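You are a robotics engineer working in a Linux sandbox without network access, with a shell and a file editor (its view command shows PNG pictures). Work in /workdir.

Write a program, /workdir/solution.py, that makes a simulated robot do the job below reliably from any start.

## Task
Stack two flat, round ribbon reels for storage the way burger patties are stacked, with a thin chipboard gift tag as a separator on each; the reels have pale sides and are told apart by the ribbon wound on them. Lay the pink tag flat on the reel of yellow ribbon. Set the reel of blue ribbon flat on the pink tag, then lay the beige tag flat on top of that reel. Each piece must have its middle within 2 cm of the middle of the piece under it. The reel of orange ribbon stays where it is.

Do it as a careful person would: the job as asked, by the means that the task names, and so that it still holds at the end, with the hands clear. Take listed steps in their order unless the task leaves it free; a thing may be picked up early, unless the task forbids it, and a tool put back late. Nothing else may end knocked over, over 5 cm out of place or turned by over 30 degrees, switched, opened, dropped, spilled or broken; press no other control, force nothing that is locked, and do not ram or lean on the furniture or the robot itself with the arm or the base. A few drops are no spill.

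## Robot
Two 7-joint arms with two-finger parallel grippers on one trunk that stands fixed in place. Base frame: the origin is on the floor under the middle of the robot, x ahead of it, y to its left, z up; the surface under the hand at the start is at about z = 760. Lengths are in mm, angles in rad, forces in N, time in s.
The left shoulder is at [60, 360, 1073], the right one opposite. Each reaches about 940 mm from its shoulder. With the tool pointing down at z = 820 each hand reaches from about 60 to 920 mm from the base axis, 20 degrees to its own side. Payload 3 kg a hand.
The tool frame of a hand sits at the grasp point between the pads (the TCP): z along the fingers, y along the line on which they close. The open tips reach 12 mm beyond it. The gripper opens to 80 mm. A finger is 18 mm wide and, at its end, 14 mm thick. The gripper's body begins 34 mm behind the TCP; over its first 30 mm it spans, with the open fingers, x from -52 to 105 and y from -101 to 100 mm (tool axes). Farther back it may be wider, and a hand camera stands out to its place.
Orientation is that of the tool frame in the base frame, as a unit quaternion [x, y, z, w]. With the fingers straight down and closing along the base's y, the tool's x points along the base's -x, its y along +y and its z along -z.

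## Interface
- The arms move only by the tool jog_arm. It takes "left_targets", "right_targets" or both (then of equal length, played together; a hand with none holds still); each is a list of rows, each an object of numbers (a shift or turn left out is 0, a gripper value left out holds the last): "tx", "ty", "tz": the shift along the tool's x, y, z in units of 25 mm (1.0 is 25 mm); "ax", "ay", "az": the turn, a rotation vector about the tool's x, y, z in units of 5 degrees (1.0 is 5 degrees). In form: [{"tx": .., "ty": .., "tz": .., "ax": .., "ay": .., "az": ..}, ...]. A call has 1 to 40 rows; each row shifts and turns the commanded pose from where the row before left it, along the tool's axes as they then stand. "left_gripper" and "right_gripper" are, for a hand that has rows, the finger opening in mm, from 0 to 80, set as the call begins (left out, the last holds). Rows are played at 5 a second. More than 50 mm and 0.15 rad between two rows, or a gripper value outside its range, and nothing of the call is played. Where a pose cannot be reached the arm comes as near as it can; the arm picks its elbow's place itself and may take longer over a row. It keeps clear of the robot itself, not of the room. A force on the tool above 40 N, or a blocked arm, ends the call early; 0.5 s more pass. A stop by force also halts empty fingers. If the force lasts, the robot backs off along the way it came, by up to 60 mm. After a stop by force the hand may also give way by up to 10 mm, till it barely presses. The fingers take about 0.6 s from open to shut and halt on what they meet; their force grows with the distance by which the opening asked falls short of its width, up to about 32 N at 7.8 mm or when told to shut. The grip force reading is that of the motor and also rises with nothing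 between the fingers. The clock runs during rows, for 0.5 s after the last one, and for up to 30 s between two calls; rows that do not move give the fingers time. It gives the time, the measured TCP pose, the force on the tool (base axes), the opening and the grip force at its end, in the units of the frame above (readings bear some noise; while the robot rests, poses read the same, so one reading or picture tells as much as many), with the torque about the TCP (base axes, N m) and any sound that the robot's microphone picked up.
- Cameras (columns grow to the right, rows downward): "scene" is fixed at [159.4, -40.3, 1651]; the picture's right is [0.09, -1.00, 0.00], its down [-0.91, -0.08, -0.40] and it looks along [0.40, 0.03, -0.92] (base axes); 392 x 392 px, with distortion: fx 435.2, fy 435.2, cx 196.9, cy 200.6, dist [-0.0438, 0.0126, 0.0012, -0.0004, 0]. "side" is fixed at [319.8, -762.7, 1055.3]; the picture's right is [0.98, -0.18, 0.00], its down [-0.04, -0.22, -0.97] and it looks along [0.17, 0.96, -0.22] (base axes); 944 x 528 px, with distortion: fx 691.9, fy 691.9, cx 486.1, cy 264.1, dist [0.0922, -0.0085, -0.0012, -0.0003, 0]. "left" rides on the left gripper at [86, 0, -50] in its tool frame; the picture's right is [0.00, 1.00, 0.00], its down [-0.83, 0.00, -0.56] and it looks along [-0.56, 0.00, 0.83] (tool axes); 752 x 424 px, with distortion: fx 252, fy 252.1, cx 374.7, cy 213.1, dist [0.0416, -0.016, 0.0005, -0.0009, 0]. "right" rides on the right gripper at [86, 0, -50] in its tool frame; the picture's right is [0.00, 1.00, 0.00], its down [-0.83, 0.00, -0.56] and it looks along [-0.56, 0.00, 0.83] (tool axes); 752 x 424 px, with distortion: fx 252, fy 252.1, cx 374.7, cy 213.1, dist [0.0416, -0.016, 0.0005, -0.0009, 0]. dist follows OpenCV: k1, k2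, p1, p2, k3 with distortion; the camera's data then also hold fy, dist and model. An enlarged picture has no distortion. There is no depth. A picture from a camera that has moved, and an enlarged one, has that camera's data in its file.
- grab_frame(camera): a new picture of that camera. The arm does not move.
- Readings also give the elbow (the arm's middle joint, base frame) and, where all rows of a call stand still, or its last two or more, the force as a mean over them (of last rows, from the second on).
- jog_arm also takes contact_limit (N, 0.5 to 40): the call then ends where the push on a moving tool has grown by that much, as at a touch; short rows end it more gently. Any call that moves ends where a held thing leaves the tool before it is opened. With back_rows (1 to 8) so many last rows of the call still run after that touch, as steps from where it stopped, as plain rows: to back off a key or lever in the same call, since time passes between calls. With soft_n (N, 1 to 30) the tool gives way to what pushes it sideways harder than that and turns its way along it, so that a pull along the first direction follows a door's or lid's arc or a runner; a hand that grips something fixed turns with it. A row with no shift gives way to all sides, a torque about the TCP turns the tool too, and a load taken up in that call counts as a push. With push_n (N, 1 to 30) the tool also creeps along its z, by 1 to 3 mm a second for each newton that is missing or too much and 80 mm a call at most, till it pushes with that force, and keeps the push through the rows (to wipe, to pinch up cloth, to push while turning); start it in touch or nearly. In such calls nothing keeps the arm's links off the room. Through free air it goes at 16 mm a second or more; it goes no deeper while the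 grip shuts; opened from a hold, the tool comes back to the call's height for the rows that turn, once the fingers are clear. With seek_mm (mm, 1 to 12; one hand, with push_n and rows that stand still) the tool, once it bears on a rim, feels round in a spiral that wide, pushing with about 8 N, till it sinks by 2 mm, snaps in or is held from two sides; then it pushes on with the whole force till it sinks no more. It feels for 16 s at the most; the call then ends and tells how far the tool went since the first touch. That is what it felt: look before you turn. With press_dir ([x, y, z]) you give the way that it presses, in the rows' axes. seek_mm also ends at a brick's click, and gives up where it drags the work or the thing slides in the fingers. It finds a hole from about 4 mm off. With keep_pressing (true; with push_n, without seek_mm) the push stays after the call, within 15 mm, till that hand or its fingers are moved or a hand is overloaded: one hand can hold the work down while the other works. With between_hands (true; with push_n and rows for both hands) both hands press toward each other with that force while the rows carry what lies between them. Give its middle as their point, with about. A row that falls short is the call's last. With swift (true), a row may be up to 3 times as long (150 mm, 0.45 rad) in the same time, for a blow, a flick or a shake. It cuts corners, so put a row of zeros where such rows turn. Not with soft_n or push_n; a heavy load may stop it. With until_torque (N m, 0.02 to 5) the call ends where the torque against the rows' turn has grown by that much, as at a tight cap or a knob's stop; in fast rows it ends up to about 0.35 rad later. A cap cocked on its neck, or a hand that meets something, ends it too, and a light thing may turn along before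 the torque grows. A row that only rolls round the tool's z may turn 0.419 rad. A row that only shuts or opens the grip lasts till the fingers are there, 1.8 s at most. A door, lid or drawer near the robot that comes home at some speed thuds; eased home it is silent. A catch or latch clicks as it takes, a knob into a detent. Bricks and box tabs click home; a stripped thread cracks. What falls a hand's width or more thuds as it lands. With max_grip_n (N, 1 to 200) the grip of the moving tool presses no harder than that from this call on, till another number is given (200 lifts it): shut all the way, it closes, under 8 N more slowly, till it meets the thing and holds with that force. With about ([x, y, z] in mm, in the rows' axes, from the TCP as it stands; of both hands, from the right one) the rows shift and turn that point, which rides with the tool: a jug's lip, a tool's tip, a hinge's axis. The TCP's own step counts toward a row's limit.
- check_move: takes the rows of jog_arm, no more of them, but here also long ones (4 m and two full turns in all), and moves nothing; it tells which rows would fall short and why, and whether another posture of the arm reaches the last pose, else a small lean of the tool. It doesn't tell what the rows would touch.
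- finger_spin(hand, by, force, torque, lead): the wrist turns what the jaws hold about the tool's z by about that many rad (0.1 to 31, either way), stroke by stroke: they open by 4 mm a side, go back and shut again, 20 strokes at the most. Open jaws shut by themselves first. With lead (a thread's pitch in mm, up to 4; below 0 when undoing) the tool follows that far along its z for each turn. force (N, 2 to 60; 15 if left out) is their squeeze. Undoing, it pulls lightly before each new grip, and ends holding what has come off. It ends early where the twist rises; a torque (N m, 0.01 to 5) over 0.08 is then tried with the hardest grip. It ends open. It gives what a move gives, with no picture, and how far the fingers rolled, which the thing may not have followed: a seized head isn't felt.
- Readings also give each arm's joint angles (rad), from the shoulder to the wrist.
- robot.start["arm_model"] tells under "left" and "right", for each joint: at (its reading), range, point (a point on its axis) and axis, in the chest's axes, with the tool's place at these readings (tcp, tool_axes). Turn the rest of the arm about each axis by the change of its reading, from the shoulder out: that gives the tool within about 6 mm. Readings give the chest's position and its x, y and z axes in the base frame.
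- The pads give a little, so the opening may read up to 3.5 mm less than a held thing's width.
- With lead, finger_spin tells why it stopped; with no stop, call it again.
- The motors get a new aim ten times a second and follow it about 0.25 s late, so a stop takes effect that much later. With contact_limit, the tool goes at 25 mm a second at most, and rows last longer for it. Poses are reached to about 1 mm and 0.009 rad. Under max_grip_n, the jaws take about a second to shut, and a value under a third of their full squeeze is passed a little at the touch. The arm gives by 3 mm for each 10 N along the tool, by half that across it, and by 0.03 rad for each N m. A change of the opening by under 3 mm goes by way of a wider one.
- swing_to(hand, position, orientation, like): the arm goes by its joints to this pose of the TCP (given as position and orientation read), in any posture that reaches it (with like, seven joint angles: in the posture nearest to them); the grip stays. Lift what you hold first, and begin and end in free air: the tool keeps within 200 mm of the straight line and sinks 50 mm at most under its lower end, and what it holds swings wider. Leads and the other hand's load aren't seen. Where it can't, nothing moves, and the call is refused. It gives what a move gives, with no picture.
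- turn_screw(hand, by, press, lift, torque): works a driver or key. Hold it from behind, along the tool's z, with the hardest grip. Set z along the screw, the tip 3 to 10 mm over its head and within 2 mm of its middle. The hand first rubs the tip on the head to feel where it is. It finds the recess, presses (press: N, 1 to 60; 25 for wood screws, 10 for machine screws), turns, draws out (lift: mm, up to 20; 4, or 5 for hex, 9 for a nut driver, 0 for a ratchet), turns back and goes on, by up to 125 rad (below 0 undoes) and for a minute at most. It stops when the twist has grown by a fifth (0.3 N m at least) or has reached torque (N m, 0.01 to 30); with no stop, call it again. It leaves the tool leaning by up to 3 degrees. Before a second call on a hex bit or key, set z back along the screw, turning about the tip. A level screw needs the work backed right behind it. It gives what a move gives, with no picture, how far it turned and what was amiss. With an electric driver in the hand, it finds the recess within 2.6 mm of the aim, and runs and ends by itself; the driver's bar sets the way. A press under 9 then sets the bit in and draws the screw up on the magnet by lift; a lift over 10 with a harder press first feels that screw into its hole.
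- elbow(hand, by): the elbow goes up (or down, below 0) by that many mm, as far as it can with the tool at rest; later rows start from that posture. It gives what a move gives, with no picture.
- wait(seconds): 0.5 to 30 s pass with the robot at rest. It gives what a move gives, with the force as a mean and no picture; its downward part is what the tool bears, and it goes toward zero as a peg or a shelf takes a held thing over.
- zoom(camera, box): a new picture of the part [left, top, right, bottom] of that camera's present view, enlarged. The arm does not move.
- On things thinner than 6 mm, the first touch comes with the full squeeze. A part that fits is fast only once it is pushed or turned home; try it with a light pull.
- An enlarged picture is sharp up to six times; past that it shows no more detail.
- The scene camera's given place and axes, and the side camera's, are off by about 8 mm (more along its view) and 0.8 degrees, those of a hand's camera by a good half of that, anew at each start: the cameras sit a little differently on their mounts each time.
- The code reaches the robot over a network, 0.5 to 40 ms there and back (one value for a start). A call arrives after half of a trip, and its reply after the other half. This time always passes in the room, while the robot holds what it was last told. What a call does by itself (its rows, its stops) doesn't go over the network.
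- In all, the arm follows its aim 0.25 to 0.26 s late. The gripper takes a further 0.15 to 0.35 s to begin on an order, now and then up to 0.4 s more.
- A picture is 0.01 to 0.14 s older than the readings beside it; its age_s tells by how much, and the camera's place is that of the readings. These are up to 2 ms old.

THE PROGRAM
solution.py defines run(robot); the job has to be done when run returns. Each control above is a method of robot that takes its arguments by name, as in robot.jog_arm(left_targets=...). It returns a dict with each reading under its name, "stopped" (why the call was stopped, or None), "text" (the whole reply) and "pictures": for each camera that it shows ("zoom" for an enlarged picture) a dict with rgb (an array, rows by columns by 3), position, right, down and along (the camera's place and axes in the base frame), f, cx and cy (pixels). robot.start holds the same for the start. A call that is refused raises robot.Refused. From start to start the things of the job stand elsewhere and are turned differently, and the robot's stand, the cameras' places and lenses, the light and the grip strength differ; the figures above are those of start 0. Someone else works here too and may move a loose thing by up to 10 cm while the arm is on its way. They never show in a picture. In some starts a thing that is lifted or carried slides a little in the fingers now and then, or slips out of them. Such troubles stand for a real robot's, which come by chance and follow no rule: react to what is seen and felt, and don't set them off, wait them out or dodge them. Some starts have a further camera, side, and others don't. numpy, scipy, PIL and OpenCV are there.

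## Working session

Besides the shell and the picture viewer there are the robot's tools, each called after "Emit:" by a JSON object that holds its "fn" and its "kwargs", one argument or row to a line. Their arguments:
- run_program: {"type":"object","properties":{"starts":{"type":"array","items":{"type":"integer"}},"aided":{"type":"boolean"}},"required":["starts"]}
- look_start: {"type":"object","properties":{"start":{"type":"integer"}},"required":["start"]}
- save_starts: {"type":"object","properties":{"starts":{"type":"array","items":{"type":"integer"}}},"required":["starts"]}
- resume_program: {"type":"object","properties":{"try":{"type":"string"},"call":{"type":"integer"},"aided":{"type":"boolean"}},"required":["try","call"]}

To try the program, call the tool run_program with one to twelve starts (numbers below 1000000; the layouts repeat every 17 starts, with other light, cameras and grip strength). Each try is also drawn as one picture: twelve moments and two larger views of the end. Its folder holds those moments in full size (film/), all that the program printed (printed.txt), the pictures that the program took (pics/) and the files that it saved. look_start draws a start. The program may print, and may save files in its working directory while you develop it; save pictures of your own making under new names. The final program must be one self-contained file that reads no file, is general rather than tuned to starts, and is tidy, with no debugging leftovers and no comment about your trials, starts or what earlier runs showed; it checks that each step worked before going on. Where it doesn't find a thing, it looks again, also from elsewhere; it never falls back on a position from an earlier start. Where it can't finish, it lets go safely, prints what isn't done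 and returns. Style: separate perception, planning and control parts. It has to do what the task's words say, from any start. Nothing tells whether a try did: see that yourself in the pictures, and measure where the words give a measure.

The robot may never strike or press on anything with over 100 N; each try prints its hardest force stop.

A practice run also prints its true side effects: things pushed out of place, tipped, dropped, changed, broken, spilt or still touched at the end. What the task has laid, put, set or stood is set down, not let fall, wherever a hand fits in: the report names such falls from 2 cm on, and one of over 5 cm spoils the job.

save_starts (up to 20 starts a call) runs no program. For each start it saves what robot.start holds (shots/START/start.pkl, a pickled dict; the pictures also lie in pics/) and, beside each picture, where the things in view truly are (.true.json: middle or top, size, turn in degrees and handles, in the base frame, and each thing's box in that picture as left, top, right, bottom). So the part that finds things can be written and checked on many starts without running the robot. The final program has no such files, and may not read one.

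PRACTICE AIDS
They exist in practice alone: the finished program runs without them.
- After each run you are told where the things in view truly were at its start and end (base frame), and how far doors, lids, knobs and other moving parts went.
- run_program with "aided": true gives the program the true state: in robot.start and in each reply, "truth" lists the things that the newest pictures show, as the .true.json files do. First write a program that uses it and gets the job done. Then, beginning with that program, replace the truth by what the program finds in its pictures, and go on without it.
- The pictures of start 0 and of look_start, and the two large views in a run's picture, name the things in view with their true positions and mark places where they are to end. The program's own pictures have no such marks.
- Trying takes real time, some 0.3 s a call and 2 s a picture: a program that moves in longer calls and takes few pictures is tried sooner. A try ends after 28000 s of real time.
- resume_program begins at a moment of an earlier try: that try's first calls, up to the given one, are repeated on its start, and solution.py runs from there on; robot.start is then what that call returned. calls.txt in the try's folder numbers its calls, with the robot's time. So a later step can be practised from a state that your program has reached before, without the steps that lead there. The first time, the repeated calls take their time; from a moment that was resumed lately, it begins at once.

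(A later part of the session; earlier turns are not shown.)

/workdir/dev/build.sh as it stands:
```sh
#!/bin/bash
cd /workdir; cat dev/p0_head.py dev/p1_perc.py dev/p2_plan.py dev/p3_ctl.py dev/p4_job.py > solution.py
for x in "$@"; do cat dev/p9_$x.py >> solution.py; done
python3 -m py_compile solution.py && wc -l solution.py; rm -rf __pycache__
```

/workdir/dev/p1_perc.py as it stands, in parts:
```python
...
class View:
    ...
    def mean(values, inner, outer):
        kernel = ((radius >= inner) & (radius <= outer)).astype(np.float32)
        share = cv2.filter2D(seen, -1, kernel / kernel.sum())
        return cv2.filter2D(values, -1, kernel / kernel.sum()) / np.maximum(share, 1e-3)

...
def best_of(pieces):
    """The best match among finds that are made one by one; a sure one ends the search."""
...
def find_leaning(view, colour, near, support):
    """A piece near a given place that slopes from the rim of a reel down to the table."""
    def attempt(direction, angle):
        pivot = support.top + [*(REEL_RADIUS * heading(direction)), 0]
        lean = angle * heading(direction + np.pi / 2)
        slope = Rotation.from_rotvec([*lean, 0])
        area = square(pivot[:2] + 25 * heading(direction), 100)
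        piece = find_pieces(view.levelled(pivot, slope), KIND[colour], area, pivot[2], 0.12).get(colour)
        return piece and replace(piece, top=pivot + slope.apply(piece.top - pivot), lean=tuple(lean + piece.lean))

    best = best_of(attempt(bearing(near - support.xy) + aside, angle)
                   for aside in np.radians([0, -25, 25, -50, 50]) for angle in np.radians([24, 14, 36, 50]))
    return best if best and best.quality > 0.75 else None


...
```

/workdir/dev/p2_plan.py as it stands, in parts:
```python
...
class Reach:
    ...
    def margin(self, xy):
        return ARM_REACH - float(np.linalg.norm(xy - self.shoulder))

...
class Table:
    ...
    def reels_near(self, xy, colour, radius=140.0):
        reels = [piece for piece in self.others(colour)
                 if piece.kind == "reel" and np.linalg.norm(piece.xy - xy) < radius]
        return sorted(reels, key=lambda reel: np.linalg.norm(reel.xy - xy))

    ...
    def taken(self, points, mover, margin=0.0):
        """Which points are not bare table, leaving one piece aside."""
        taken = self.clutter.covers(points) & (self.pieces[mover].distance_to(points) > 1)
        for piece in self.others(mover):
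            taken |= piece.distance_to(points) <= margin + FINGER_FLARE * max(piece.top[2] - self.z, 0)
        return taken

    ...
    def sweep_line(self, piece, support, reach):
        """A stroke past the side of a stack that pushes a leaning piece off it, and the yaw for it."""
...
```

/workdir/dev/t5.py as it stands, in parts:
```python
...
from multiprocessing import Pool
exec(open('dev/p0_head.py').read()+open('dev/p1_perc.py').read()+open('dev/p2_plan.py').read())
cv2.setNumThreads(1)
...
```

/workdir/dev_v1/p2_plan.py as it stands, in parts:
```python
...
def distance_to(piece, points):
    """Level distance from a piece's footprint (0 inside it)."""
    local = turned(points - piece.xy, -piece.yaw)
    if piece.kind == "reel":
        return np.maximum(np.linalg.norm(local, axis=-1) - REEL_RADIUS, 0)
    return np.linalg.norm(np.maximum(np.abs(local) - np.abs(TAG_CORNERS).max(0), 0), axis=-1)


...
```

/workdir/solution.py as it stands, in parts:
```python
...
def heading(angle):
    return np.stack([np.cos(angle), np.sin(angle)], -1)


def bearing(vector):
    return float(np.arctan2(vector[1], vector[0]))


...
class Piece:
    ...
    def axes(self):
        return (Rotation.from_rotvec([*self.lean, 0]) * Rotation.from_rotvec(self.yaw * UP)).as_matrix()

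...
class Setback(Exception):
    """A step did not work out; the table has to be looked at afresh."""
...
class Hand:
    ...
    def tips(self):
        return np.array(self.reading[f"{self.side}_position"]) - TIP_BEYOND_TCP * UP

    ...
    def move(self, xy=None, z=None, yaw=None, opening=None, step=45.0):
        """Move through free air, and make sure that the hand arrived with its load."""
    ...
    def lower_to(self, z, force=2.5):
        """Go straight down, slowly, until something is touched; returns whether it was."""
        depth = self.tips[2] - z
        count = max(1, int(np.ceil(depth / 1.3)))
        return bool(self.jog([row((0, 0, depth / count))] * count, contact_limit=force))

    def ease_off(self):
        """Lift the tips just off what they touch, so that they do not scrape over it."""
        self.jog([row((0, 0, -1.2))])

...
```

```bash
cd /workdir && cat dev/p2_plan.py dev/p3_ctl.py
```

```text
# ----------------------------------------------------------------- planning

FINGER_HALF_WIDTH, FINGER_THICKNESS, TIP_BEYOND_TCP = 9.0, 14.0, 12.0
FINGER_FLARE = 0.28                 # a finger thickens by so much for each mm above its tip
OPENING = {"reel": 80.0, "tag": 66.0}
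ARM_REACH = 775.0                   # level distance from the shoulder, tool pointing down
WRIST_RANGE = 2.4                   # to either side of the middle yaw
PEEK_OFFSET = np.array([48.0, 84.0])  # the target lies so far toward the camera and to one side


def footprint(piece):
    outline, _, edges = OUTLINE[piece.kind]
    outline = outline[edges == 0] if piece.kind == "reel" else outline
    return piece.xy + turned(np.vstack([outline, 0.5 * outline[::4]]), piece.yaw)


def finger_prints(kind, xy, yaw, margin):
    """The patches that the open fingers come down on."""
    inner = OPENING[kind] / 2
    patch = grid(-FINGER_HALF_WIDTH - margin, FINGER_HALF_WIDTH + margin,
                 inner - 1, inner + FINGER_THICKNESS + margin, 3.0)
    return xy + turned(np.vstack([patch, -patch]), yaw)


def lies_on(upper, lower):
    rise = (upper.top[2] + upper.bottom - lower.top[2] - lower.bottom) / 2
    return rise > 4 and (lower.distance_to(footprint(upper)) == 0).mean() > 0.1


@dataclass
class Reach:
    """Where an arm can point straight down, and at which yaws of the tool."""
    shoulder: np.ndarray
    sign: int     # +1 for the left arm, -1 for the right

    def margin(self, xy):
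        return ARM_REACH - float(np.linalg.norm(xy - self.shoulder))

    def middle_yaw(self, xy):
        return bearing(xy - self.shoulder) - self.sign * np.pi / 4

    def unwrap(self, yaw, xy):
        """The same yaw, counted within the wrist's range."""
        return self.middle_yaw(xy) + wrap(yaw - self.middle_yaw(xy))

    def either_way(self, yaw, xy):
        """Of a yaw and its opposite, the one that suits the wrist better."""
        return self.middle_yaw(xy) + wrap(2 * (yaw - self.middle_yaw(xy))) / 2

    def allows(self, yaw, xy):
        return abs(yaw - self.middle_yaw(xy)) < WRIST_RANGE and self.margin(xy) > 0


class Table:
    """What is known to lie where."""

    def __init__(self):
        self.z = TABLE_Z
        self.pieces = {}
        self.clutter = ClutterMap()
        self.unseen = set(KIND)     # pieces whose noted place is not confirmed
        self.front = None           # x of the nearest piece at the outset; the table may end there
        self.failed_yaws = []       # at which the fingers did not get round a reel

    def note(self, piece, confirmed=True):
        self.pieces[piece.colour] = piece
        self.unseen = self.unseen - {piece.colour} if confirmed else self.unseen | {piece.colour}

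    def worth_a_closer_look(self):
        """Raised pieces, which may hide others, and then the unconfirmed ones; both from the top down."""
        for piece in sorted(self.others(*self.unseen), key=lambda piece: -piece.bottom):
            if piece.bottom > self.z + 6:
                yield piece.colour
        for colour in ("beige", "blue", "pink", "yellow"):
            if colour in self.unseen and colour in self.pieces:
                yield colour

    def levels(self, kind):
        """The heights at which the underside of a piece can rest."""
        reel, tag = THICKNESS["reel"], THICKNESS["tag"]
        return self.z + np.array([0, reel + tag] if kind == "reel" else [0, reel, 2 * reel + tag])

    def level_of(self, piece):
        """The height of a piece's underside, as it follows from the reels that bear it."""
        bearers = [reel for reel in self.reels_near(piece.xy, piece.colour, REEL_RADIUS + 4)
                   if reel.top[2] < piece.top[2] + 14]
        return self.levels(piece.kind)[:len(bearers) + 1][-1]

    def layers_under(self, piece):
        """The layers of the stack that have room under a piece, as (colour, height) from the top down."""
        layers = (("blue", self.levels("reel")[1]), ("pink", self.levels("tag")[1]), ("yellow", self.z))
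        return [(colour, bottom) for colour, bottom in layers
                if colour != piece.colour and bottom + THICKNESS[KIND[colour]] < piece.bottom + 10]

    def reels_near(self, xy, colour, radius=140.0):
        reels = [piece for piece in self.others(colour)
                 if piece.kind == "reel" and np.linalg.norm(piece.xy - xy) < radius]
        return sorted(reels, key=lambda reel: np.linalg.norm(reel.xy - xy))

    def highest_top(self, start, end, colour):
        """The top of whatever a piece would pass on a straight way."""
        way = np.linspace(start, end, 30)
        return max([self.z] + [other.top[2] for other in self.others(colour) if other.distance_to(way).min() < 70])

    def others(self, *colours):
        return [piece for colour, piece in self.pieces.items() if colour not in colours]

    def taken(self, points, mover, margin=0.0):
        """Which points are not bare table, leaving one piece aside."""
        taken = self.clutter.covers(points) & (self.pieces[mover].distance_to(points) > 1)
        for piece in self.others(mover):
            taken |= piece.distance_to(points) <= margin + FINGER_FLARE * max(piece.top[2] - self.z, 0)
        return taken

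    def has_finger_room(self, tag, margin=1.5):
        return not self.taken(finger_prints("tag", tag.xy, tag.yaw, margin), tag.colour, 1.0).any()

    def nearest_free_place(self, piece, near, fits=lambda xy: True, margin=8.0):
        """The place closest to `near` where the piece and the fingers have the table to themselves."""
        places = near + grid(-300, 300, -300, 300, 6.0)
        places = places[places[:, 0] > self.front - 5]
        shape = np.vstack([footprint(piece), finger_prints(piece.kind, piece.xy, piece.yaw, margin)]) - piece.xy
        for xy in places[np.argsort(np.linalg.norm(places - near, axis=1))]:
            if fits(xy) and not self.taken(xy + shape, piece.colour, margin).any():
                return xy
        return None

    def grasp_yaw(self, piece, reach, goal):
        """A yaw that suits the wrist at both ends of the carry and keeps the fingers off other reels."""
        if piece.kind == "tag":
            return reach.either_way(piece.yaw, (piece.xy + goal) / 2)
        middle = reach.middle_yaw((piece.xy + goal) / 2)

        def cost(yaw):
            prints = finger_prints("reel", piece.xy, yaw, 4.0)
            gap = min([other.distance_to(prints).min() for other in self.others(piece.colour)
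                       if other.top[2] > piece.bottom + 4], default=np.inf)
            failures = sum(abs(wrap(2 * (yaw - failed))) < 0.7 for failed in self.failed_yaws)
            return abs(yaw - middle - reach.sign * np.pi / 4) + 0.3 * max(20 - gap, 0) + failures

        return min(middle + np.radians(np.arange(-90, 91, 15)), key=cost)

    def slide_goal(self, tag, reach, least):
        """Where to slide a tag so that both fingers fit beside it, without pushing other things."""
        def touching(xy):
            return self.taken(footprint(tag) + xy - tag.xy, tag.colour).sum()

        def fits(xy):
            return (reach.margin(xy) > 0 and np.linalg.norm(xy - tag.xy) > least
                    and all(touching(between) <= at_first for between in np.linspace(tag.xy, xy, 5)))

        at_first = touching(tag.xy)
        return self.nearest_free_place(tag, tag.xy, fits)

    def sweep_line(self, piece, support, reach):
        """A stroke past the side of a stack that pushes a leaning piece off it, and the yaw for it."""
        outward = bearing(piece.xy - support.xy)
        middle = support.xy + max(np.linalg.norm(piece.xy - support.xy) + 5, 66) * heading(outward)

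        def cost(line):
            landing = line[0] + grid(-20, 20, -20, 20, 5.0)
            run_out = footprint(piece) - piece.xy + middle + 2 * (line[1] - middle)
            return (self.taken(landing, piece.colour).mean() + self.taken(run_out, piece.colour).mean()
                    + 0.03 * max(self.front - run_out[:, 0].mean(), 0)
                    + sum(reach.margin(xy) < 0 for xy in line))

        start, end = min(((middle - 78 * along, middle + 42 * along)
                          for along in heading(outward + np.array([1, -1]) * np.pi / 2)), key=cost)
        yaw = reach.unwrap(outward + np.pi, middle)     # the camera on the side away from the stack
        return start, end, yaw if reach.allows(yaw, middle) else reach.either_way(yaw, middle)

    def peek_pose(self, piece, target, reach, yaw):
        """A pose beside the target from which the camera sees both it and the held piece."""
        def cost(option):
            xy, new_yaw = option
            shape = footprint(replace(piece, top=np.append(xy, 0), yaw=piece.yaw + new_yaw - yaw))
            way = np.linspace(piece.xy, xy, 30)
            over_pieces = sum((other.distance_to(shape) < 3).any()
                              + (other.distance_to(way[3:]) < REEL_RADIUS).mean()
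                              for other in self.others(piece.colour, target.colour))
            return (np.linalg.norm(xy - piece.xy) + 40 * abs(new_yaw - yaw) + 300 * over_pieces
                    + 300 * (target.distance_to(way) < REEL_RADIUS).mean()
                    + 300 * self.clutter.covers(shape).mean() + 12 * max(self.front - xy[0], 0))

        options = [(target.xy - turned(PEEK_OFFSET * [-1, side], new_yaw), new_yaw)
                   for new_yaw in yaw + np.radians(np.arange(-240, 241, 10)) for side in (1, -1)]
        options = [(xy, new_yaw) for xy, new_yaw in options
                   if reach.allows(new_yaw, xy) and reach.allows(new_yaw, target.xy)]
        return min(options, key=cost, default=None)


# ------------------------------------------------------------------ control

POINTING_DOWN = Rotation.from_quat([0, 1, 0, 0])
GRIP_FORCE = {"reel": 20.0, "tag": 15.0}
GRIP_WIDTHS = {"reel": (66.0, 78.5), "tag": (51.5, 58.5)}   # openings that tell that a piece is held
PARK_X, PARK_Y, PARK_HEIGHT = 430.0, 540.0, 230.0


class Setback(Exception):
    """A step did not work out; the table has to be looked at afresh."""


class Strayed(Setback):
    """A piece has moved without being held, to about the given place."""

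    def __init__(self, colour, xy, how):
        super().__init__(f"the {colour} {KIND[colour]} {how}")
        self.colour, self.xy = colour, xy


def row(shift=(0, 0, 0), turn=(0, 0, 0)):
    values = np.concatenate([np.divide(shift, 25.0), np.degrees(turn) / 5.0])
    return dict(zip(("tx", "ty", "tz", "ax", "ay", "az"), map(float, values)))


class Hand:
    """One arm with its tool pointing down. Heights are those of the finger tips."""

    def __init__(self, robot, side):
        self.robot, self.side, self.reading = robot, side, robot.start
        shoulder = np.add(robot.start["chest position"], robot.start["arm_model"][side]["point"][0])
        self.reach = Reach(shoulder[:2], 1 if side == "left" else -1)
        self.camera_error = np.zeros(3)     # in the tool's axes
        self.calibrated_on = set()
        self.holding = None

    @property
    def rotation(self):
        return Rotation.from_quat(self.reading[f"{self.side}_orientation"])

    @property
    def tips(self):
        return np.array(self.reading[f"{self.side}_position"]) - TIP_BEYOND_TCP * UP

    @property
    def yaw(self):
        ahead = -self.rotation.as_matrix()[:, 0]
        return self.reach.unwrap(np.arctan2(ahead[1], ahead[0]), self.tips[:2])

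    @property
    def width(self):
        return self.reading[f"{self.side}_width"]

    def has_grip(self):
        least, most = GRIP_WIDTHS[KIND[self.holding]]
        return least < self.width < most

    def check_grip(self):
        if self.holding and not self.has_grip():
            colour, self.holding = self.holding, None
            self.set_opening(OPENING[KIND[colour]])
            raise Strayed(colour, self.tips[:2], "slipped out of the fingers")

    def look(self):
        reply = self.robot.grab_frame(camera=self.side)
        return View(reply["pictures"][self.side], self.rotation.apply(self.camera_error))

    def jog(self, rows, opening=None, **options):
        """Play rows; returns why they were stopped, or None."""
        if opening is not None:
            options[f"{self.side}_gripper"] = float(opening)
        for first in range(0, len(rows), 40):
            self.reading = self.robot.jog_arm(**{f"{self.side}_targets": rows[first:first + 40]}, **options)
            if self.reading["stopped"]:
                break
        return self.reading["stopped"]

    def rows_to(self, xy, z, yaw, step):
        """Rows for a straight move that starts and ends gently and leaves the tool upright."""
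        shift, turn = np.append(xy, z) - self.tips, yaw - self.yaw
        count = int(np.ceil(1.5 * max(np.linalg.norm(shift) / step, abs(turn) / 0.13, 1.0)))
        share = np.linspace(0, 1, count + 1)
        share = share * share * (3 - 2 * share)
        attitude, rows = self.rotation, []
        for before, after in zip(share, share[1:]):
            aim = Rotation.from_rotvec((self.yaw + after * turn) * UP) * POINTING_DOWN
            rows.append(row(attitude.inv().apply((after - before) * shift), (attitude.inv() * aim).as_rotvec()))
            attitude = aim
        return rows + [row()]

    def move(self, xy=None, z=None, yaw=None, opening=None, step=45.0):
        """Move through free air, and make sure that the hand arrived with its load."""
        xy = self.tips[:2] if xy is None else np.asarray(xy, float)
        z = self.tips[2] if z is None else z
        stopped = self.jog(self.rows_to(xy, z, self.yaw if yaw is None else yaw, step), opening)
        self.check_grip()
        if stopped or np.linalg.norm(self.tips - np.append(xy, z)) > 8:
            raise Setback(f"the {self.side} hand did not get where it was sent ({stopped})")

    def rise_to(self, z, step=45.0):
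        if self.tips[2] < z - 3:
            self.move(z=z, step=step)

    def lower_to(self, z, force=2.5):
        """Go straight down, slowly, until something is touched; returns whether it was."""
        depth = self.tips[2] - z
        count = max(1, int(np.ceil(depth / 1.3)))
        return bool(self.jog([row((0, 0, depth / count))] * count, contact_limit=force))

    def ease_off(self):
        """Lift the tips just off what they touch, so that they do not scrape over it."""
        self.jog([row((0, 0, -1.2))])

    def settle_at(self, z):
        """Bring the tips closely to a height, or just above what they touch on the way."""
        for _ in range(5):
            if self.lower_to(z):
                self.jog([row((0, 0, -0.6))])
                break
            if abs(self.tips[2] - z) < 0.5:
                break

    def set_opening(self, opening):
        for _ in range(3):
            self.jog([row()], opening, max_grip_n=200)
            if abs(self.width - opening) < 1.5:
                break

    def grip(self, colour):
        self.jog([row()], 0.0, max_grip_n=GRIP_FORCE[KIND[colour]])
        self.jog([row()])
        self.holding = colour
        if not self.has_grip():
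            width = self.width
            self.release()
            self.calibrated_on.discard(KIND[colour])
            raise Setback(f"the fingers closed to {width:.0f} mm, not on the {colour} {KIND[colour]}")

    def release(self):
        """Open the fingers and draw them up clear of the piece."""
        kind, self.holding = KIND[self.holding], None
        self.set_opening(max(OPENING[kind], min(self.width + 4, 80.0)))
        self.jog([row((0, 0, -4))] * 6)

    def drag(self, shift, force=4.0):
        """Keep the tips pressed down and slide them along."""
        count = int(np.ceil(np.linalg.norm(shift) / 4.0))
        self.jog([row()] * 2 + [row(self.rotation.inv().apply([*shift, 0]) / count)] * count, push_n=force)
        self.jog([row((0, 0, -5))] * 4)

    def sweep(self, xy):
        """Push along, level and gently, and draw the fingers up."""
        shift = self.rotation.inv().apply([*(xy - self.tips[:2]), 0])
        count = int(np.ceil(np.linalg.norm(shift) / 5.0))
        self.jog([row(shift / count)] * count, contact_limit=5.0)
        self.jog([row(-8 * shift / np.linalg.norm(shift))] + [row((0, 0, -10))] * 7)

    def park(self, table_z):
        xy = np.array([PARK_X, self.reach.sign * PARK_Y])
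        if np.linalg.norm(self.tips[:2] - xy) > 20:
            self.rise_to(table_z + 70)
            self.move(xy, table_z + PARK_HEIGHT, 0.0, opening=80.0)
```

```bash
cd /workdir && cat dev/p4_job.py; cat dev/p9_dbg.py dev/p9_force.py
```

```text
# ------------------------------------------------------------------ the job

STEPS = (("pink", "yellow"), ("blue", "pink"), ("beige", "blue"))
CENTRED = 10.0          # the task allows 20 mm; the rest is left for errors of measurement
FLAT = np.radians(7)
LOOK_HEIGHT = 62.0      # finger tips above the piece that is looked at
TRAVEL_HEIGHT = 75.0    # finger tips above the table when an empty hand goes elsewhere
REEL_GRIP_HEIGHT = 3.5  # finger tips above the underside of a reel that they hold
CLEARANCE = {"reel": 18.0, "tag": 7.0}      # under a carried piece; a reel can sag in the fingers
MAX_ROUNDS, MAX_VAIN_SURVEYS = 40, 2
SURVEY_POSES = (        # x, distance to the arm's own side, height above the table, yaw toward the middle
    (470, 250, 230, 0.0), (600, 120, 170, 0.0), (600, 400, 170, 0.0),
    (440, 90, 170, 0.0), (440, 400, 170, 0.0), (580, 250, 230, 1.5))


class Job:
    def __init__(self, robot):
        self.refused = robot.Refused
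        self.hands = [Hand(robot, "left"), Hand(robot, "right")]
        self.table = Table()
        self.table_felt = False
        self.crowded = set()    # tags that the fingers missed, though the map showed room for them
        self.strayed = []       # pieces that have moved without being held
        self.vain_surveys = 0

    def use(self, hand):
        for other in self.hands:
            if other is not hand:
                other.park(self.table.z)

    def best_hand(self, *places):
        return max(self.hands, key=lambda hand: min(hand.reach.margin(xy) for xy in places))

    # ---- finding things

    def find(self, view, known, half, lean_slack=0.003):
        """Look for a piece around its noted place, first at its noted height."""
        levels = sorted(self.table.levels(known.kind), key=lambda level: abs(level - known.bottom))
        return best_of(find_pieces(view, known.kind, square(known.xy, half), level, lean_slack).get(known.colour)
                       for level in levels)

    def take_in(self, views):
        """Note the unconfirmed pieces that some overviews show, on the table or else on the stack."""
        table, merits = self.table, dict.fromkeys(self.table.unseen, 0.0)
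        for raised in (False, True):
            if raised and not (self.missing() and "yellow" in table.pieces):
                break
            area = square(table.pieces["yellow"].xy, 160) if raised else WORK_AREA
            for view, kind in itertools.product(views, THICKNESS):
                for level in table.levels(kind)[1:] if raised else [table.z]:
                    for colour, piece in find_pieces(view, kind, area, level).items():
                        merit = piece.quality - 0.1 * view.pixel_size(piece.top)
                        if merit > merits.get(colour, np.inf):
                            merits[colour] = merit
                            table.note(piece, confirmed=piece.quality > LIKELY)

    def missing(self):
        """The pieces that the next step needs and that have not been seen."""
        return [colour for step in self.open_steps()[:1] for colour in step if colour in self.table.unseen]

    def look_closer(self, colour):
        """Look from three sides where a piece is thought to be, and under it if it lies raised."""
        xy = self.table.pieces[colour].xy
        hand = max(self.hands, key=lambda hand: min(hand.reach.margin(xy), 0) + bool(hand.calibrated_on)
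                   + 1e-3 * hand.reach.margin(xy))
        for turn in (0.0, 2.0, -2.0):
            try:
                piece = self.inspect(hand, colour, hand.reach.middle_yaw(xy) + turn)
            except Setback:
                continue
            if piece.tilt > FLAT:
                self.push_flat(hand, piece)
            self.look_under(hand, piece)
            return

    def look_under(self, hand, piece):
        """Look from aside for the layers under a piece, as long as one of them is unconfirmed."""
        table = self.table
        layers = table.layers_under(piece)
        for yaw in [hand.yaw, *(hand.reach.middle_yaw(piece.xy) + np.array([0.0, 1.4, -1.4]))]:
            xy = piece.xy - 80 * heading(yaw)
            if table.unseen & set(dict(layers)) and hand.reach.allows(yaw, xy):
                hand.move(xy, yaw=yaw)
                for under in find_layers(hand.look(), piece, layers):
                    table.note(under)

    def overview(self, x, y, height, yaw):
        """Take a picture from high up with each hand."""
        table, views = self.table, []
        for hand in self.hands:
            hand.rise_to(table.z + TRAVEL_HEIGHT)
        for hand in sorted(self.hands, key=lambda hand: hand.reach.sign * hand.tips[1]):
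            if y < 200:
                self.use(hand)
            hand.move((x, hand.reach.sign * y), table.z + height, -hand.reach.sign * yaw, opening=80.0)
            views.append(hand.look())
            table.clutter.update(views[-1], table.z)
        return views

    def survey(self):
        """Look over the table, and closer and from more places while a needed piece is missing."""
        table = self.table
        table.unseen = set(KIND)
        looked_at = {colour: table.pieces[colour].xy for colour in self.strayed}
        while self.strayed:
            self.look_closer(self.strayed.pop())
        for pose in SURVEY_POSES:
            self.take_in(self.overview(*pose))
            for colour in table.worth_a_closer_look():
                xy = table.pieces[colour].xy
                if self.missing() and np.linalg.norm(xy - looked_at.get(colour, np.inf)) > 20:
                    looked_at[colour] = xy
                    self.look_closer(colour)
            if not self.missing():
                table.front = table.front or min(piece.xy[0] for piece in table.pieces.values())
                self.vain_surveys = 0
                return
        self.vain_surveys += 1
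        print("Not found: " + ", ".join(f"the {colour} {KIND[colour]}" for colour in self.missing()) + ".")

    def inspect(self, hand, colour, yaw):
        """Look at a piece from right above it, following it if it has been moved."""
        table = self.table
        self.use(hand)
        for _ in range(4):
            known = table.pieces[colour]
            if hand.reach.margin(known.xy) < -10:
                raise Setback(f"the {colour} {known.kind} is out of the {hand.side} hand's reach")
            hand.rise_to(table.z + LOOK_HEIGHT)
            hand.move(known.xy, max(known.top[2], table.z) + LOOK_HEIGHT, yaw, opening=OPENING[known.kind])
            view = hand.look()
            piece = self.find(view, known, 170, lean_slack=0.05)
            for support in table.reels_near(known.xy, colour):
                if piece is None or piece.quality < SURE and 25 < np.linalg.norm(piece.xy - support.xy) < 100:
                    piece = best_of([piece, find_leaning(view, colour, known.xy, support)])
            if piece is None or piece.quality < LIKELY:
                raise Setback(f"the {colour} {known.kind} is not where it was last seen")
            table.note(piece)
            table.clutter.update(view, table.z)
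            if np.linalg.norm(piece.top - known.top) < 16 or piece.tilt > 2 * FLAT:
                return piece
        raise Setback(f"the {colour} {KIND[colour]} does not keep still")

    def calibrate(self, hand, piece):
        """Find the camera's mounting error: it turns with the hand, while the piece does not."""
        yaw = hand.yaw
        way = 1 if yaw < hand.reach.middle_yaw(piece.xy) else -1
        equations, places, heights = [], [], []
        for turn in (0.0, 1.1, 2.2):
            if turn:
                piece = self.inspect(hand, piece.colour, yaw + way * turn)
            equations.append(np.hstack([np.eye(2), -hand.rotation.as_matrix()[:2, :2]]))
            places.append(piece.xy)
            heights.append(piece.bottom - self.table.level_of(piece))
        equations, places = np.vstack(equations), np.concatenate(places)
        solution = np.linalg.lstsq(equations, places, rcond=None)[0]
        if np.abs(equations @ solution - places).max() < 1.0 and np.linalg.norm(solution[2:]) < 20:
            hand.camera_error += [*solution[2:], np.mean(heights)]
            hand.calibrated_on.add(piece.kind)
            self.table.note(replace(piece, top=np.append(solution[:2], piece.top[2] - np.mean(heights))))

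    def check_layer(self, hand, colour):
        """Look at the piece just laid from above, and at what it lies on from aside."""
        table = self.table
        table.unseen |= set(dict(table.layers_under(table.pieces[colour])))
        self.look_under(hand, self.inspect(hand, colour, hand.yaw))

    # ---- making a piece fit to be grasped

    def push_flat(self, hand, piece):
        """Push a leaning piece sideways until it slides off its support."""
        table = self.table
        supports = table.reels_near(piece.xy, piece.colour)
        if not supports:
            return
        start, end, yaw = table.sweep_line(piece, supports[0], hand.reach)
        hand.move(start, yaw=yaw, opening=0.0)
        hand.lower_to(table.z - 5)
        hand.ease_off()
        hand.sweep(end)
        raise Strayed(piece.colour, end + 0.3 * (end - start), "was leaning and has been pushed aside")

    def slide_clear(self, hand, tag):
        """Press on a tag and draw it to where both fingers fit beside it."""
        table = self.table
        place = table.slide_goal(tag, hand.reach, least=25.0 if tag.colour in self.crowded else 5.0)
        if place is None:
            raise Setback(f"there is no room to take hold of the {tag.colour} tag")
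        self.crowded.discard(tag.colour)
        yaw = hand.yaw
        for reel in table.reels_near(tag.xy, tag.colour)[:1]:       # the fingers' narrow side toward it
            yaw = hand.reach.either_way(bearing(reel.xy - tag.xy), tag.xy)
        hand.move(tag.xy, yaw=yaw)
        hand.set_opening(8.0)
        hand.move(z=tag.top[2] + 24)
        if hand.lower_to(tag.top[2] - 8) and hand.tips[2] < tag.top[2] + 8:
            hand.drag(1.2 * (place - tag.xy))
            table.note(replace(tag, top=np.append(place, tag.top[2])))

    def line_up(self, hand, piece):
        """Bring the open fingers to just above a piece, centred on it."""
        yaw = hand.yaw + (wrap(2 * (piece.yaw - hand.yaw)) / 2 if piece.kind == "tag" else 0.0)
        for _ in range(4):
            hand.move(piece.xy, self.table.level_of(piece) + THICKNESS["reel"] + 6, yaw)
            if piece.kind == "tag" or abs(turned(hand.tips[:2] - piece.xy, -yaw)[1]) < 0.7:
                break

    def approach(self, hand, colour, goal):
        """Leave the hand just above a piece that lies flat and free, and was there a moment ago."""
        table, doubted = self.table, None
        for _ in range(10):
            piece = self.inspect(hand, colour, table.grasp_yaw(table.pieces[colour], hand.reach, goal))
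            if piece.tilt > FLAT:
                self.push_flat(hand, piece)
            if piece.kind not in hand.calibrated_on:
                self.calibrate(hand, piece)
            elif piece.kind == "tag" and table.level_of(piece) == table.z \
                    and (colour in self.crowded or not table.has_finger_room(piece)):
                self.slide_clear(hand, piece)
            elif piece.kind == "tag" or abs(table.grasp_yaw(piece, hand.reach, goal) - hand.yaw) < 0.3 or doubted:
                self.line_up(hand, piece)
                if is_still_there(hand.look(), piece) or (doubted and np.linalg.norm(doubted.xy - piece.xy) < 2):
                    return piece
                doubted = piece
        raise Setback(f"found no way to take hold of the {colour} {KIND[colour]}")

    # ---- carrying

    def pick(self, hand, colour, goal):
        """Take hold of a piece; returns it as it lay and the tips' height above its underside."""
        table = self.table
        piece = self.approach(hand, colour, goal)
        level = table.level_of(piece)
        if piece.kind == "reel":
            table.failed_yaws.append(hand.yaw)
            if hand.lower_to(level + REEL_GRIP_HEIGHT) and hand.tips[2] > level + REEL_GRIP_HEIGHT + 4:
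                hand.calibrated_on.discard("reel")
                raise Setback(f"a finger was stopped on its way down beside the {colour} reel")
            hand.grip(colour)
            table.failed_yaws.clear()
        elif level > table.z:       # on a reel, where there may be nothing under the tips
            hand.settle_at(level + 0.6)
            hand.grip(colour)
        else:
            self.crowded.add(colour)
            if not hand.lower_to(level - 10) or hand.tips[2] > level + 10:
                raise Setback(f"the fingers did not come down on the table beside the {colour} tag")
            hand.grip(colour)
            self.crowded.discard(colour)
            level = hand.tips[2]
            if not self.table_felt:
                table.z, self.table_felt = level, True
        return piece, hand.tips[2] - level

    def set_down(self, hand, xy, level, grip_height):
        """Lower the held piece until it rests at about the given level, and let go."""
        colour = hand.holding
        hand.move(xy, step=35.0)
        touched = hand.lower_to(level + grip_height - 6)
        hand.check_grip()
        if not touched:
            raise Setback(f"the {colour} {KIND[colour]} met nothing to rest on")
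        if KIND[colour] == "tag":
            hand.ease_off()
        hand.release()

    def carry_to_table(self, hand, colour, xy):
        table = self.table
        piece, grip_height = self.pick(hand, colour, xy)
        under = max(table.highest_top(piece.xy, xy, colour), table.z + 5)
        hand.rise_to(under + CLEARANCE[piece.kind] + grip_height, step=12.0)
        self.set_down(hand, xy, table.z, grip_height)
        table.note(replace(piece, top=np.append(xy, table.z + THICKNESS[piece.kind]), lean=(0.0, 0.0)))

    def carry_onto(self, hand, colour, base):
        """Take a piece, look once more at both from beside the target, and lay it on the middle."""
        table = self.table
        piece, grip_height = self.pick(hand, colour, table.pieces[base].xy)
        target, grip_yaw = table.pieces[base], hand.yaw
        level = table.level_of(target) + THICKNESS[target.kind]
        pose = table.peek_pose(piece, target, hand.reach, grip_yaw)
        if pose is None:
            raise Setback(f"the {base} {target.kind} is out of the {hand.side} hand's reach")
        hand.rise_to(max(level, table.z + THICKNESS["reel"]) + CLEARANCE[piece.kind] + grip_height, step=12.0)
        hand.move(pose[0], yaw=pose[1])

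        view = hand.look()
        held = find_pieces(view, piece.kind, square(hand.tips[:2], 110), hand.tips[2] - grip_height, 0.1).get(colour)
        target = self.find(view, target, 110)
        if target is None or hand.reach.margin(target.xy) < -5 or abs(target.top[2] - level) > 10:
            raise Setback(f"the {base} {KIND[base]} is not where it was last seen")
        table.note(target)
        offset = np.zeros(2)
        if held and np.linalg.norm(held.xy - hand.tips[:2]) < 25:     # it may have slid in the fingers
            offset = held.xy - hand.tips[:2]
            hanging = hand.tips[2] - held.bottom + np.sin(held.tilt) * REEL_RADIUS
            hand.rise_to(level + CLEARANCE[piece.kind] + hanging, step=12.0)
        self.set_down(hand, target.xy - offset, level, grip_height)
        table.note(replace(piece, top=np.append(target.xy, level + THICKNESS[piece.kind]),
                           yaw=piece.yaw + hand.yaw - grip_yaw))
        self.check_layer(hand, colour)

    def put_back(self, hand):
        """Set what a hand still holds down on a free part of the table near where it came from."""
        table = self.table
        known = table.pieces[hand.holding]
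        piece = replace(known, yaw=hand.yaw)
        place = table.nearest_free_place(piece, piece.xy, lambda xy: hand.reach.margin(xy) > 10, margin=5.0)
        place = piece.xy if place is None else place
        under = max(table.highest_top(hand.tips[:2], place, piece.colour), table.z + THICKNESS["reel"])
        hand.rise_to(under + CLEARANCE[piece.kind] + REEL_GRIP_HEIGHT, step=12.0)
        table.note(replace(piece, top=np.append(place, table.z + THICKNESS[piece.kind])))
        self.set_down(hand, place, table.z, 0.0)

    def empty_hands(self):
        for hand in self.hands:
            if hand.holding:
                self.attempt(self.put_back, hand)
            if hand.holding:    # it could not be taken back, so it is set down where it is
                hand.lower_to(self.table.z - 6)
                hand.release()

    # ---- the order of work

    def is_done(self, colour, base):
        if {colour, base} & self.table.unseen:
            return False
        piece, under = self.table.pieces[colour], self.table.pieces[base]
        return np.linalg.norm(piece.xy - under.xy) < CENTRED and abs(piece.bottom - under.top[2]) < 9 \
            and piece.tilt < FLAT

    def open_steps(self):
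        done = [self.is_done(*step) for step in STEPS] + [False]
        return STEPS[done.index(False):]

    def work_on(self, colour, base):
        """Do the next carry that brings a piece onto its base."""
        table = self.table
        piece, target = table.pieces[colour], table.pieces[base]
        in_the_way = [other for other in table.others(colour, base, "orange", *table.unseen)
                      if lies_on(other, piece) or lies_on(other, target)]
        hand = self.best_hand(piece.xy, target.xy)
        if in_the_way:
            piece = max(in_the_way, key=lambda other: other.top[2])
            near = piece.xy
        elif min(hand.reach.margin(piece.xy), hand.reach.margin(target.xy)) > 5:
            self.carry_onto(hand, colour, base)
            return
        else:       # no arm reaches both, so the piece changes hands by way of the table
            near = np.array([table.front + 40, 0.0])
        place = table.nearest_free_place(
            piece, near, lambda xy: all(each.reach.margin(xy) > 25 for each in self.hands), margin=20.0)
        if place is None:
            raise Setback(f"there is no free place for the {piece.colour} {piece.kind}")
        self.carry_to_table(self.best_hand(piece.xy), piece.colour, place)

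    def attempt(self, action, *arguments):
        """Run an action; after a setback no noted place is trusted any more."""
        table = self.table
        try:
            action(*arguments)
        except (Setback, self.refused) as setback:
            print(f"Setback: {setback}.")
            if isinstance(setback, Strayed):
                known = table.pieces[setback.colour]
                table.note(replace(known, top=np.append(setback.xy, table.z + THICKNESS[known.kind] + 10)))
                self.strayed.append(setback.colour)
            table.unseen = set(KIND)

    def run(self):
        """Work until the stack stands; returns the steps that are not done."""
        for rounds_left in reversed(range(MAX_ROUNDS)):
            if self.missing():
                self.attempt(self.survey)
            if not self.open_steps() or not rounds_left or self.vain_surveys == MAX_VAIN_SURVEYS:
                break
            if not self.missing():
                self.attempt(self.work_on, *self.open_steps()[0])
                self.empty_hands()
        missing = self.open_steps()
        for hand in sorted(self.hands, key=lambda hand: -hand.reach.sign * hand.tips[1]):
            self.attempt(hand.park, self.table.z)
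        return missing


def run(robot):
    missing = Job(robot).run()
    for colour, base in missing:
        print(f"Not done: the {colour} {KIND[colour]} is not seen lying centred on the {base} {KIND[base]}.")
    if not missing:
        print("Done: yellow reel, pink tag, blue reel and beige tag are stacked.")

# ---- DEV ONLY
np.set_printoptions(precision=1, suppress=True, linewidth=220)
def _fmt(x):
    if isinstance(x, Piece): return f"<{x.colour} {x.top} y{np.degrees(x.yaw):.0f} t{np.degrees(x.tilt):.1f} q{x.quality:.2f}>"
    if isinstance(x, Hand): return x.side
    if isinstance(x, View): return 'view'
    if isinstance(x, (tuple, list)): return '(' + ','.join(map(_fmt, x)) + ')'
    if isinstance(x, dict): return '{' + ','.join(map(_fmt, x.values())) + '}'
    if isinstance(x, float): return f'{x:.2f}'
    return str(x)
_T = {}
import builtins as _b
_log = []
def print(*a):
    line = ' '.join(map(str, a)); _log.append(line)
    if line.startswith(('Setback', 'Not ', 'Done')): _b.print(line)
    with open('trace.txt', 'a') as fh: fh.write(line + '\n')
def _trace(cls, name, pre=False):
    f = getattr(cls, name)
    def g(self, *a, **k):
        if pre: print('>>', name, _fmt(a))
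        r = f(self, *a, **k)
        if not pre and True: print('  ', name, _fmt([x for x in a if not isinstance(x, (View,)) and not (isinstance(x,tuple) and len(x)==4)]), '->', _fmt(r))
        if name == 'calibrate': print('     camera_error', a[0].camera_error)
        if name == 'survey': print('     ', _fmt(self.table.pieces))
        return r
    setattr(cls, name, g)
for _n in ('inspect', 'calibrate', 'survey'): _trace(Job, _n)
for _n in ('carry_onto', 'carry_to_table', 'slide_clear', 'set_down', 'check_layer', 'push_flat', 'put_back', 'look_closer'): _trace(Job, _n, True)
_jog = Hand.jog
def _j(self, rows, opening=None, **o):
    r = _jog(self, rows, opening, **o)
    th = {tuple(t['centre']) + (t['yaw'], t['tilt']) for t in self.reading.get('truth', []) if 'reel' in t['name'] or 'tag' in t['name']}
    new = [tuple(int(v) for v in t) for t in th - _T.get('last', set())]
    _T['last'] = th
    print(f"      t{self.reading['t']} {self.side[0]} n{len(rows)} {self.tips} y{np.degrees(self.yaw):.0f} w{self.width} f{self.reading[self.side+'_finger_force']}", ''.join(k[0] for k in o), ('touch' if 'as much as was asked' in r else r) if r else '', 'TRUE %s' % new if new else '')
    return r
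Hand.jog = _j
_fp = find_pieces
def find_pieces(view, kind, area, bottom, lean_slack=0.003):
    r = _fp(view, kind, area, bottom, lean_slack)
    if lean_slack == 0.1: print('   held', _fmt(r))
    if lean_slack == 0.003 and area[1] - area[0] < 221: print('   target', bottom, _fmt(r))
    return r
_ist = is_still_there
def is_still_there(view, piece):
    r = _ist(view, piece); print('   still_there', r, _fmt(fit_outline(view, piece))); return r
_fl = find_leaning
def find_leaning(*a):
    r = _fl(*a); print('   leaning', _fmt(r)); return r
_fla = find_layers
def find_layers(*a):
    r = _fla(*a); print('   layers', _fmt(r)); return r

# ---- DEV ONLY: let pieces go off-centre to practise the recoveries (offsets in the base frame)
FORCED = {'pink': [(20, 42)], 'blue': [(-5, -47)], 'beige': [(0, 46), (-22, 20)]}
_sd = Job.set_down
def _forced(self, hand, xy, level, grip_height):
    c = hand.holding
    if level > self.table.z + 5 and FORCED.get(c):
        off = FORCED[c].pop(0)
        hand.move(xy + off, step=35.0)
        print('Setback FORCED', c, off)
        hand.holding = None
        hand.set_opening(OPENING[KIND[c]])
        raise Strayed(c, hand.tips[:2], "was let go")
    return _sd(self, hand, xy, level, grip_height)
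Job.set_down = _forced
```

```bash
cd /workdir && cp -r dev dev_v2 && python3 - <<'EOF'
import re
def sub(path, old, new):
    s = open(path).read()
    assert s.count(old) == 1, (path, old, s.count(old))
    open(path, 'w').write(s.replace(old, new))

sub('dev/p1_perc.py', '''    best = best_of(attempt(bearing(near - support.xy) + aside, angle)
                   for aside in np.radians([0, -25, 25, -50, 50]) for angle in np.radians([24, 14, 36, 50]))
''', '''    asides = [0, -25, 25, -50, 50] if np.linalg.norm(near - support.xy) > 20 else range(0, 360, 30)
    best = best_of(attempt(bearing(near - support.xy) + aside, angle)
                   for angle in np.radians([24, 36, 14, 50]) for aside in np.radians(asides))
''')

sub('dev/p2_plan.py', '''    def highest_top(self''', '''    def support_of(self, piece):
        """The reel that a leaning piece rests on, which is the one nearest to its high side."""
        high_side = piece.xy - 45 * heading(bearing(piece.axes[:, 2]))
        return next(iter(self.reels_near(high_side, piece.colour, 90.0)), None)

    def highest_top(self''')

sub('dev/p2_plan.py', '''            return (self.taken(landing, piece.colour).mean() + self.taken(run_out, piece.colour).mean()
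                    + 0.03 * max(self.front - run_out[:, 0].mean(), 0)
                    + sum(reach.margin(xy) < 0 for xy in line))

        start, end = min(((middle - 78 * along, middle + 42 * along)
                          for along in heading(outward + np.array([1, -1]) * np.pi / 2)), key=cost)
''', '''            stroke = np.linspace(*line, 25)
            return (self.taken(landing, piece.colour).mean() + self.taken(run_out, piece.colour).mean()
                    + sum(reel.distance_to(stroke).min() < 16 for reel in self.reels_near(middle, piece.colour))
                    + 0.03 * max(self.front - run_out[:, 0].mean(), 0)
                    + sum(reach.margin(xy) < 0 for xy in line))

        start, end = min(((middle - 78 * along, middle + 42 * along)
                          for along in heading(outward + np.array([1, -1]) * np.pi / 2)), key=cost)
''')

sub('dev/p4_job.py', '''        supports = table.reels_near(piece.xy, piece.colour)
        if not supports:
            return
        start, end, yaw = table.sweep_line(piece, supports[0], hand.reach)
        hand.move(start, yaw=yaw, opening=0.0)
        hand.lower_to(table.z - 5)
        hand.ease_off()
''', '''        support = table.support_of(piece)
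        if support is None:
            return
        start, end, yaw = table.sweep_line(piece, support, hand.reach)
        hand.move(start, yaw=yaw, opening=0.0)
        if hand.lower_to(table.z - 5) and hand.tips[2] > table.z + 10:
            raise Setback(f"the fingers did not come down on the table beside the leaning {piece.colour} {piece.kind}")
        hand.ease_off()
''')
EOF
dev/build.sh && cat dev/t5.py && cat dev/brief.sh && cat dev/summ.py && awk 'length > 120' solution.py | wc -l
```

```text
1243 solution.py
import sys,json,glob,time,re,pickle; sys.path.insert(0,'dev')
from io0 import load
from multiprocessing import Pool
exec(open('dev/p0_head.py').read()+open('dev/p1_perc.py').read()+open('dev/p2_plan.py').read())
cv2.setNumThreads(1)
def info(d):
    L=open((glob.glob(d+'/trace.txt')+[d+'/printed.txt'])[0]).read()
    err={'left':np.zeros(3),'right':np.zeros(3)}
    for m in re.finditer(r'calibrate \((\w+),.*\n\s+camera_error \[(.*)\]',L): err[m[1]]=np.array(m[2].split(),float)
    tr=np.array(sorted({eval(x) for x in re.findall(r'\(\d+, -?\d+, \d+, -?\d+, \d+\)',L)}),float)
    return err,tr
def view_of(f,err):
    pic=load(f); side='left' if 'left' in f else 'right'
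    A=np.array([pic['right'],pic['down'],pic['along']]); C=np.array([[0,1,0],[-.83,0,-.56],[-.56,0,.83]]); R=A.T@C
    return View(pic,R@err[side]), pic['position']-R@[86,0,-50]-12*UP
def work(a):
    f,err,tr=a; v,tips=view_of(f,err); out=[]
    area=WORK_AREA if tips[2]>900 else square(tips[:2],170)
    for z in (762.2,782.2,804.4):
        for g in tag_candidates(v,area,z):
            p=fit_outline(v,g,lean_slack=0.003 if tips[2]>900 else 0.05)
            if p and p.quality>0.55:
                px=v.pixel_size(p.top)
                ok=(np.linalg.norm(tr[:,:2]-p.xy,axis=1)<6+7*px)&(abs(tr[:,2]-p.top[2])<8+7*px)&(abs(wrap(np.radians(tr[:,3])-p.yaw))<0.2)
                out.append((f,err,p.__dict__,bool(ok.any()),tips))
    return out
if __name__=='__main__':
    jobs=[]
    for d in sys.argv[1:]:
        err,tr=info(d); fs=sorted(glob.glob(d+'/pics/*_[lr]*.png'))[2:]
        if len(fs)>70: fs=fs[:15]+fs[15::max(1,len(fs)//55)]
        jobs+=[(f,err,tr) for f in fs]
    print(len(jobs))
    with Pool() as P: res=sum(P.map(work,jobs,4),[])
    pickle.dump(res,open('dev/tagset.pkl','wb')); print(len(res),sum(r[3] for r in res))
#!/bin/bash
grep -vE "^      t[0-9.]+ [lr] n[0-9]+ \[[^]]*\] y-?[0-9]+ w[0-9.]+ f[0-9.]+ +[mcp]? *(touch)? *(TRUE \[\(6[16]5, -[34][27]0, 769, -90, 0\)\])?$" runs/$1/trace.txt | grep -v "^      {<\|target .* {}$\|survey ()" | sed -E 's/ +/ /g' | cut -c1-170
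import sys,re,glob
for d in sorted(sum([glob.glob(f'runs/{p}_start*') for p in sys.argv[1:]],[])):
    L=open((glob.glob(d+'/**/trace.txt',recursive=True)+[d+'/printed.txt'])[0]).read().splitlines()
    print('==',d,open(d+'/calls.txt').read().splitlines()[-1])
    for l in L:
        if re.search(r'Setback|Not |Done|Error|Traceback|slide_clear|push_flat|put_back|look_closer|carry_to_table|still_there False|leaning|held \{\}|limit',l): print('   ',l[:200])
0
```

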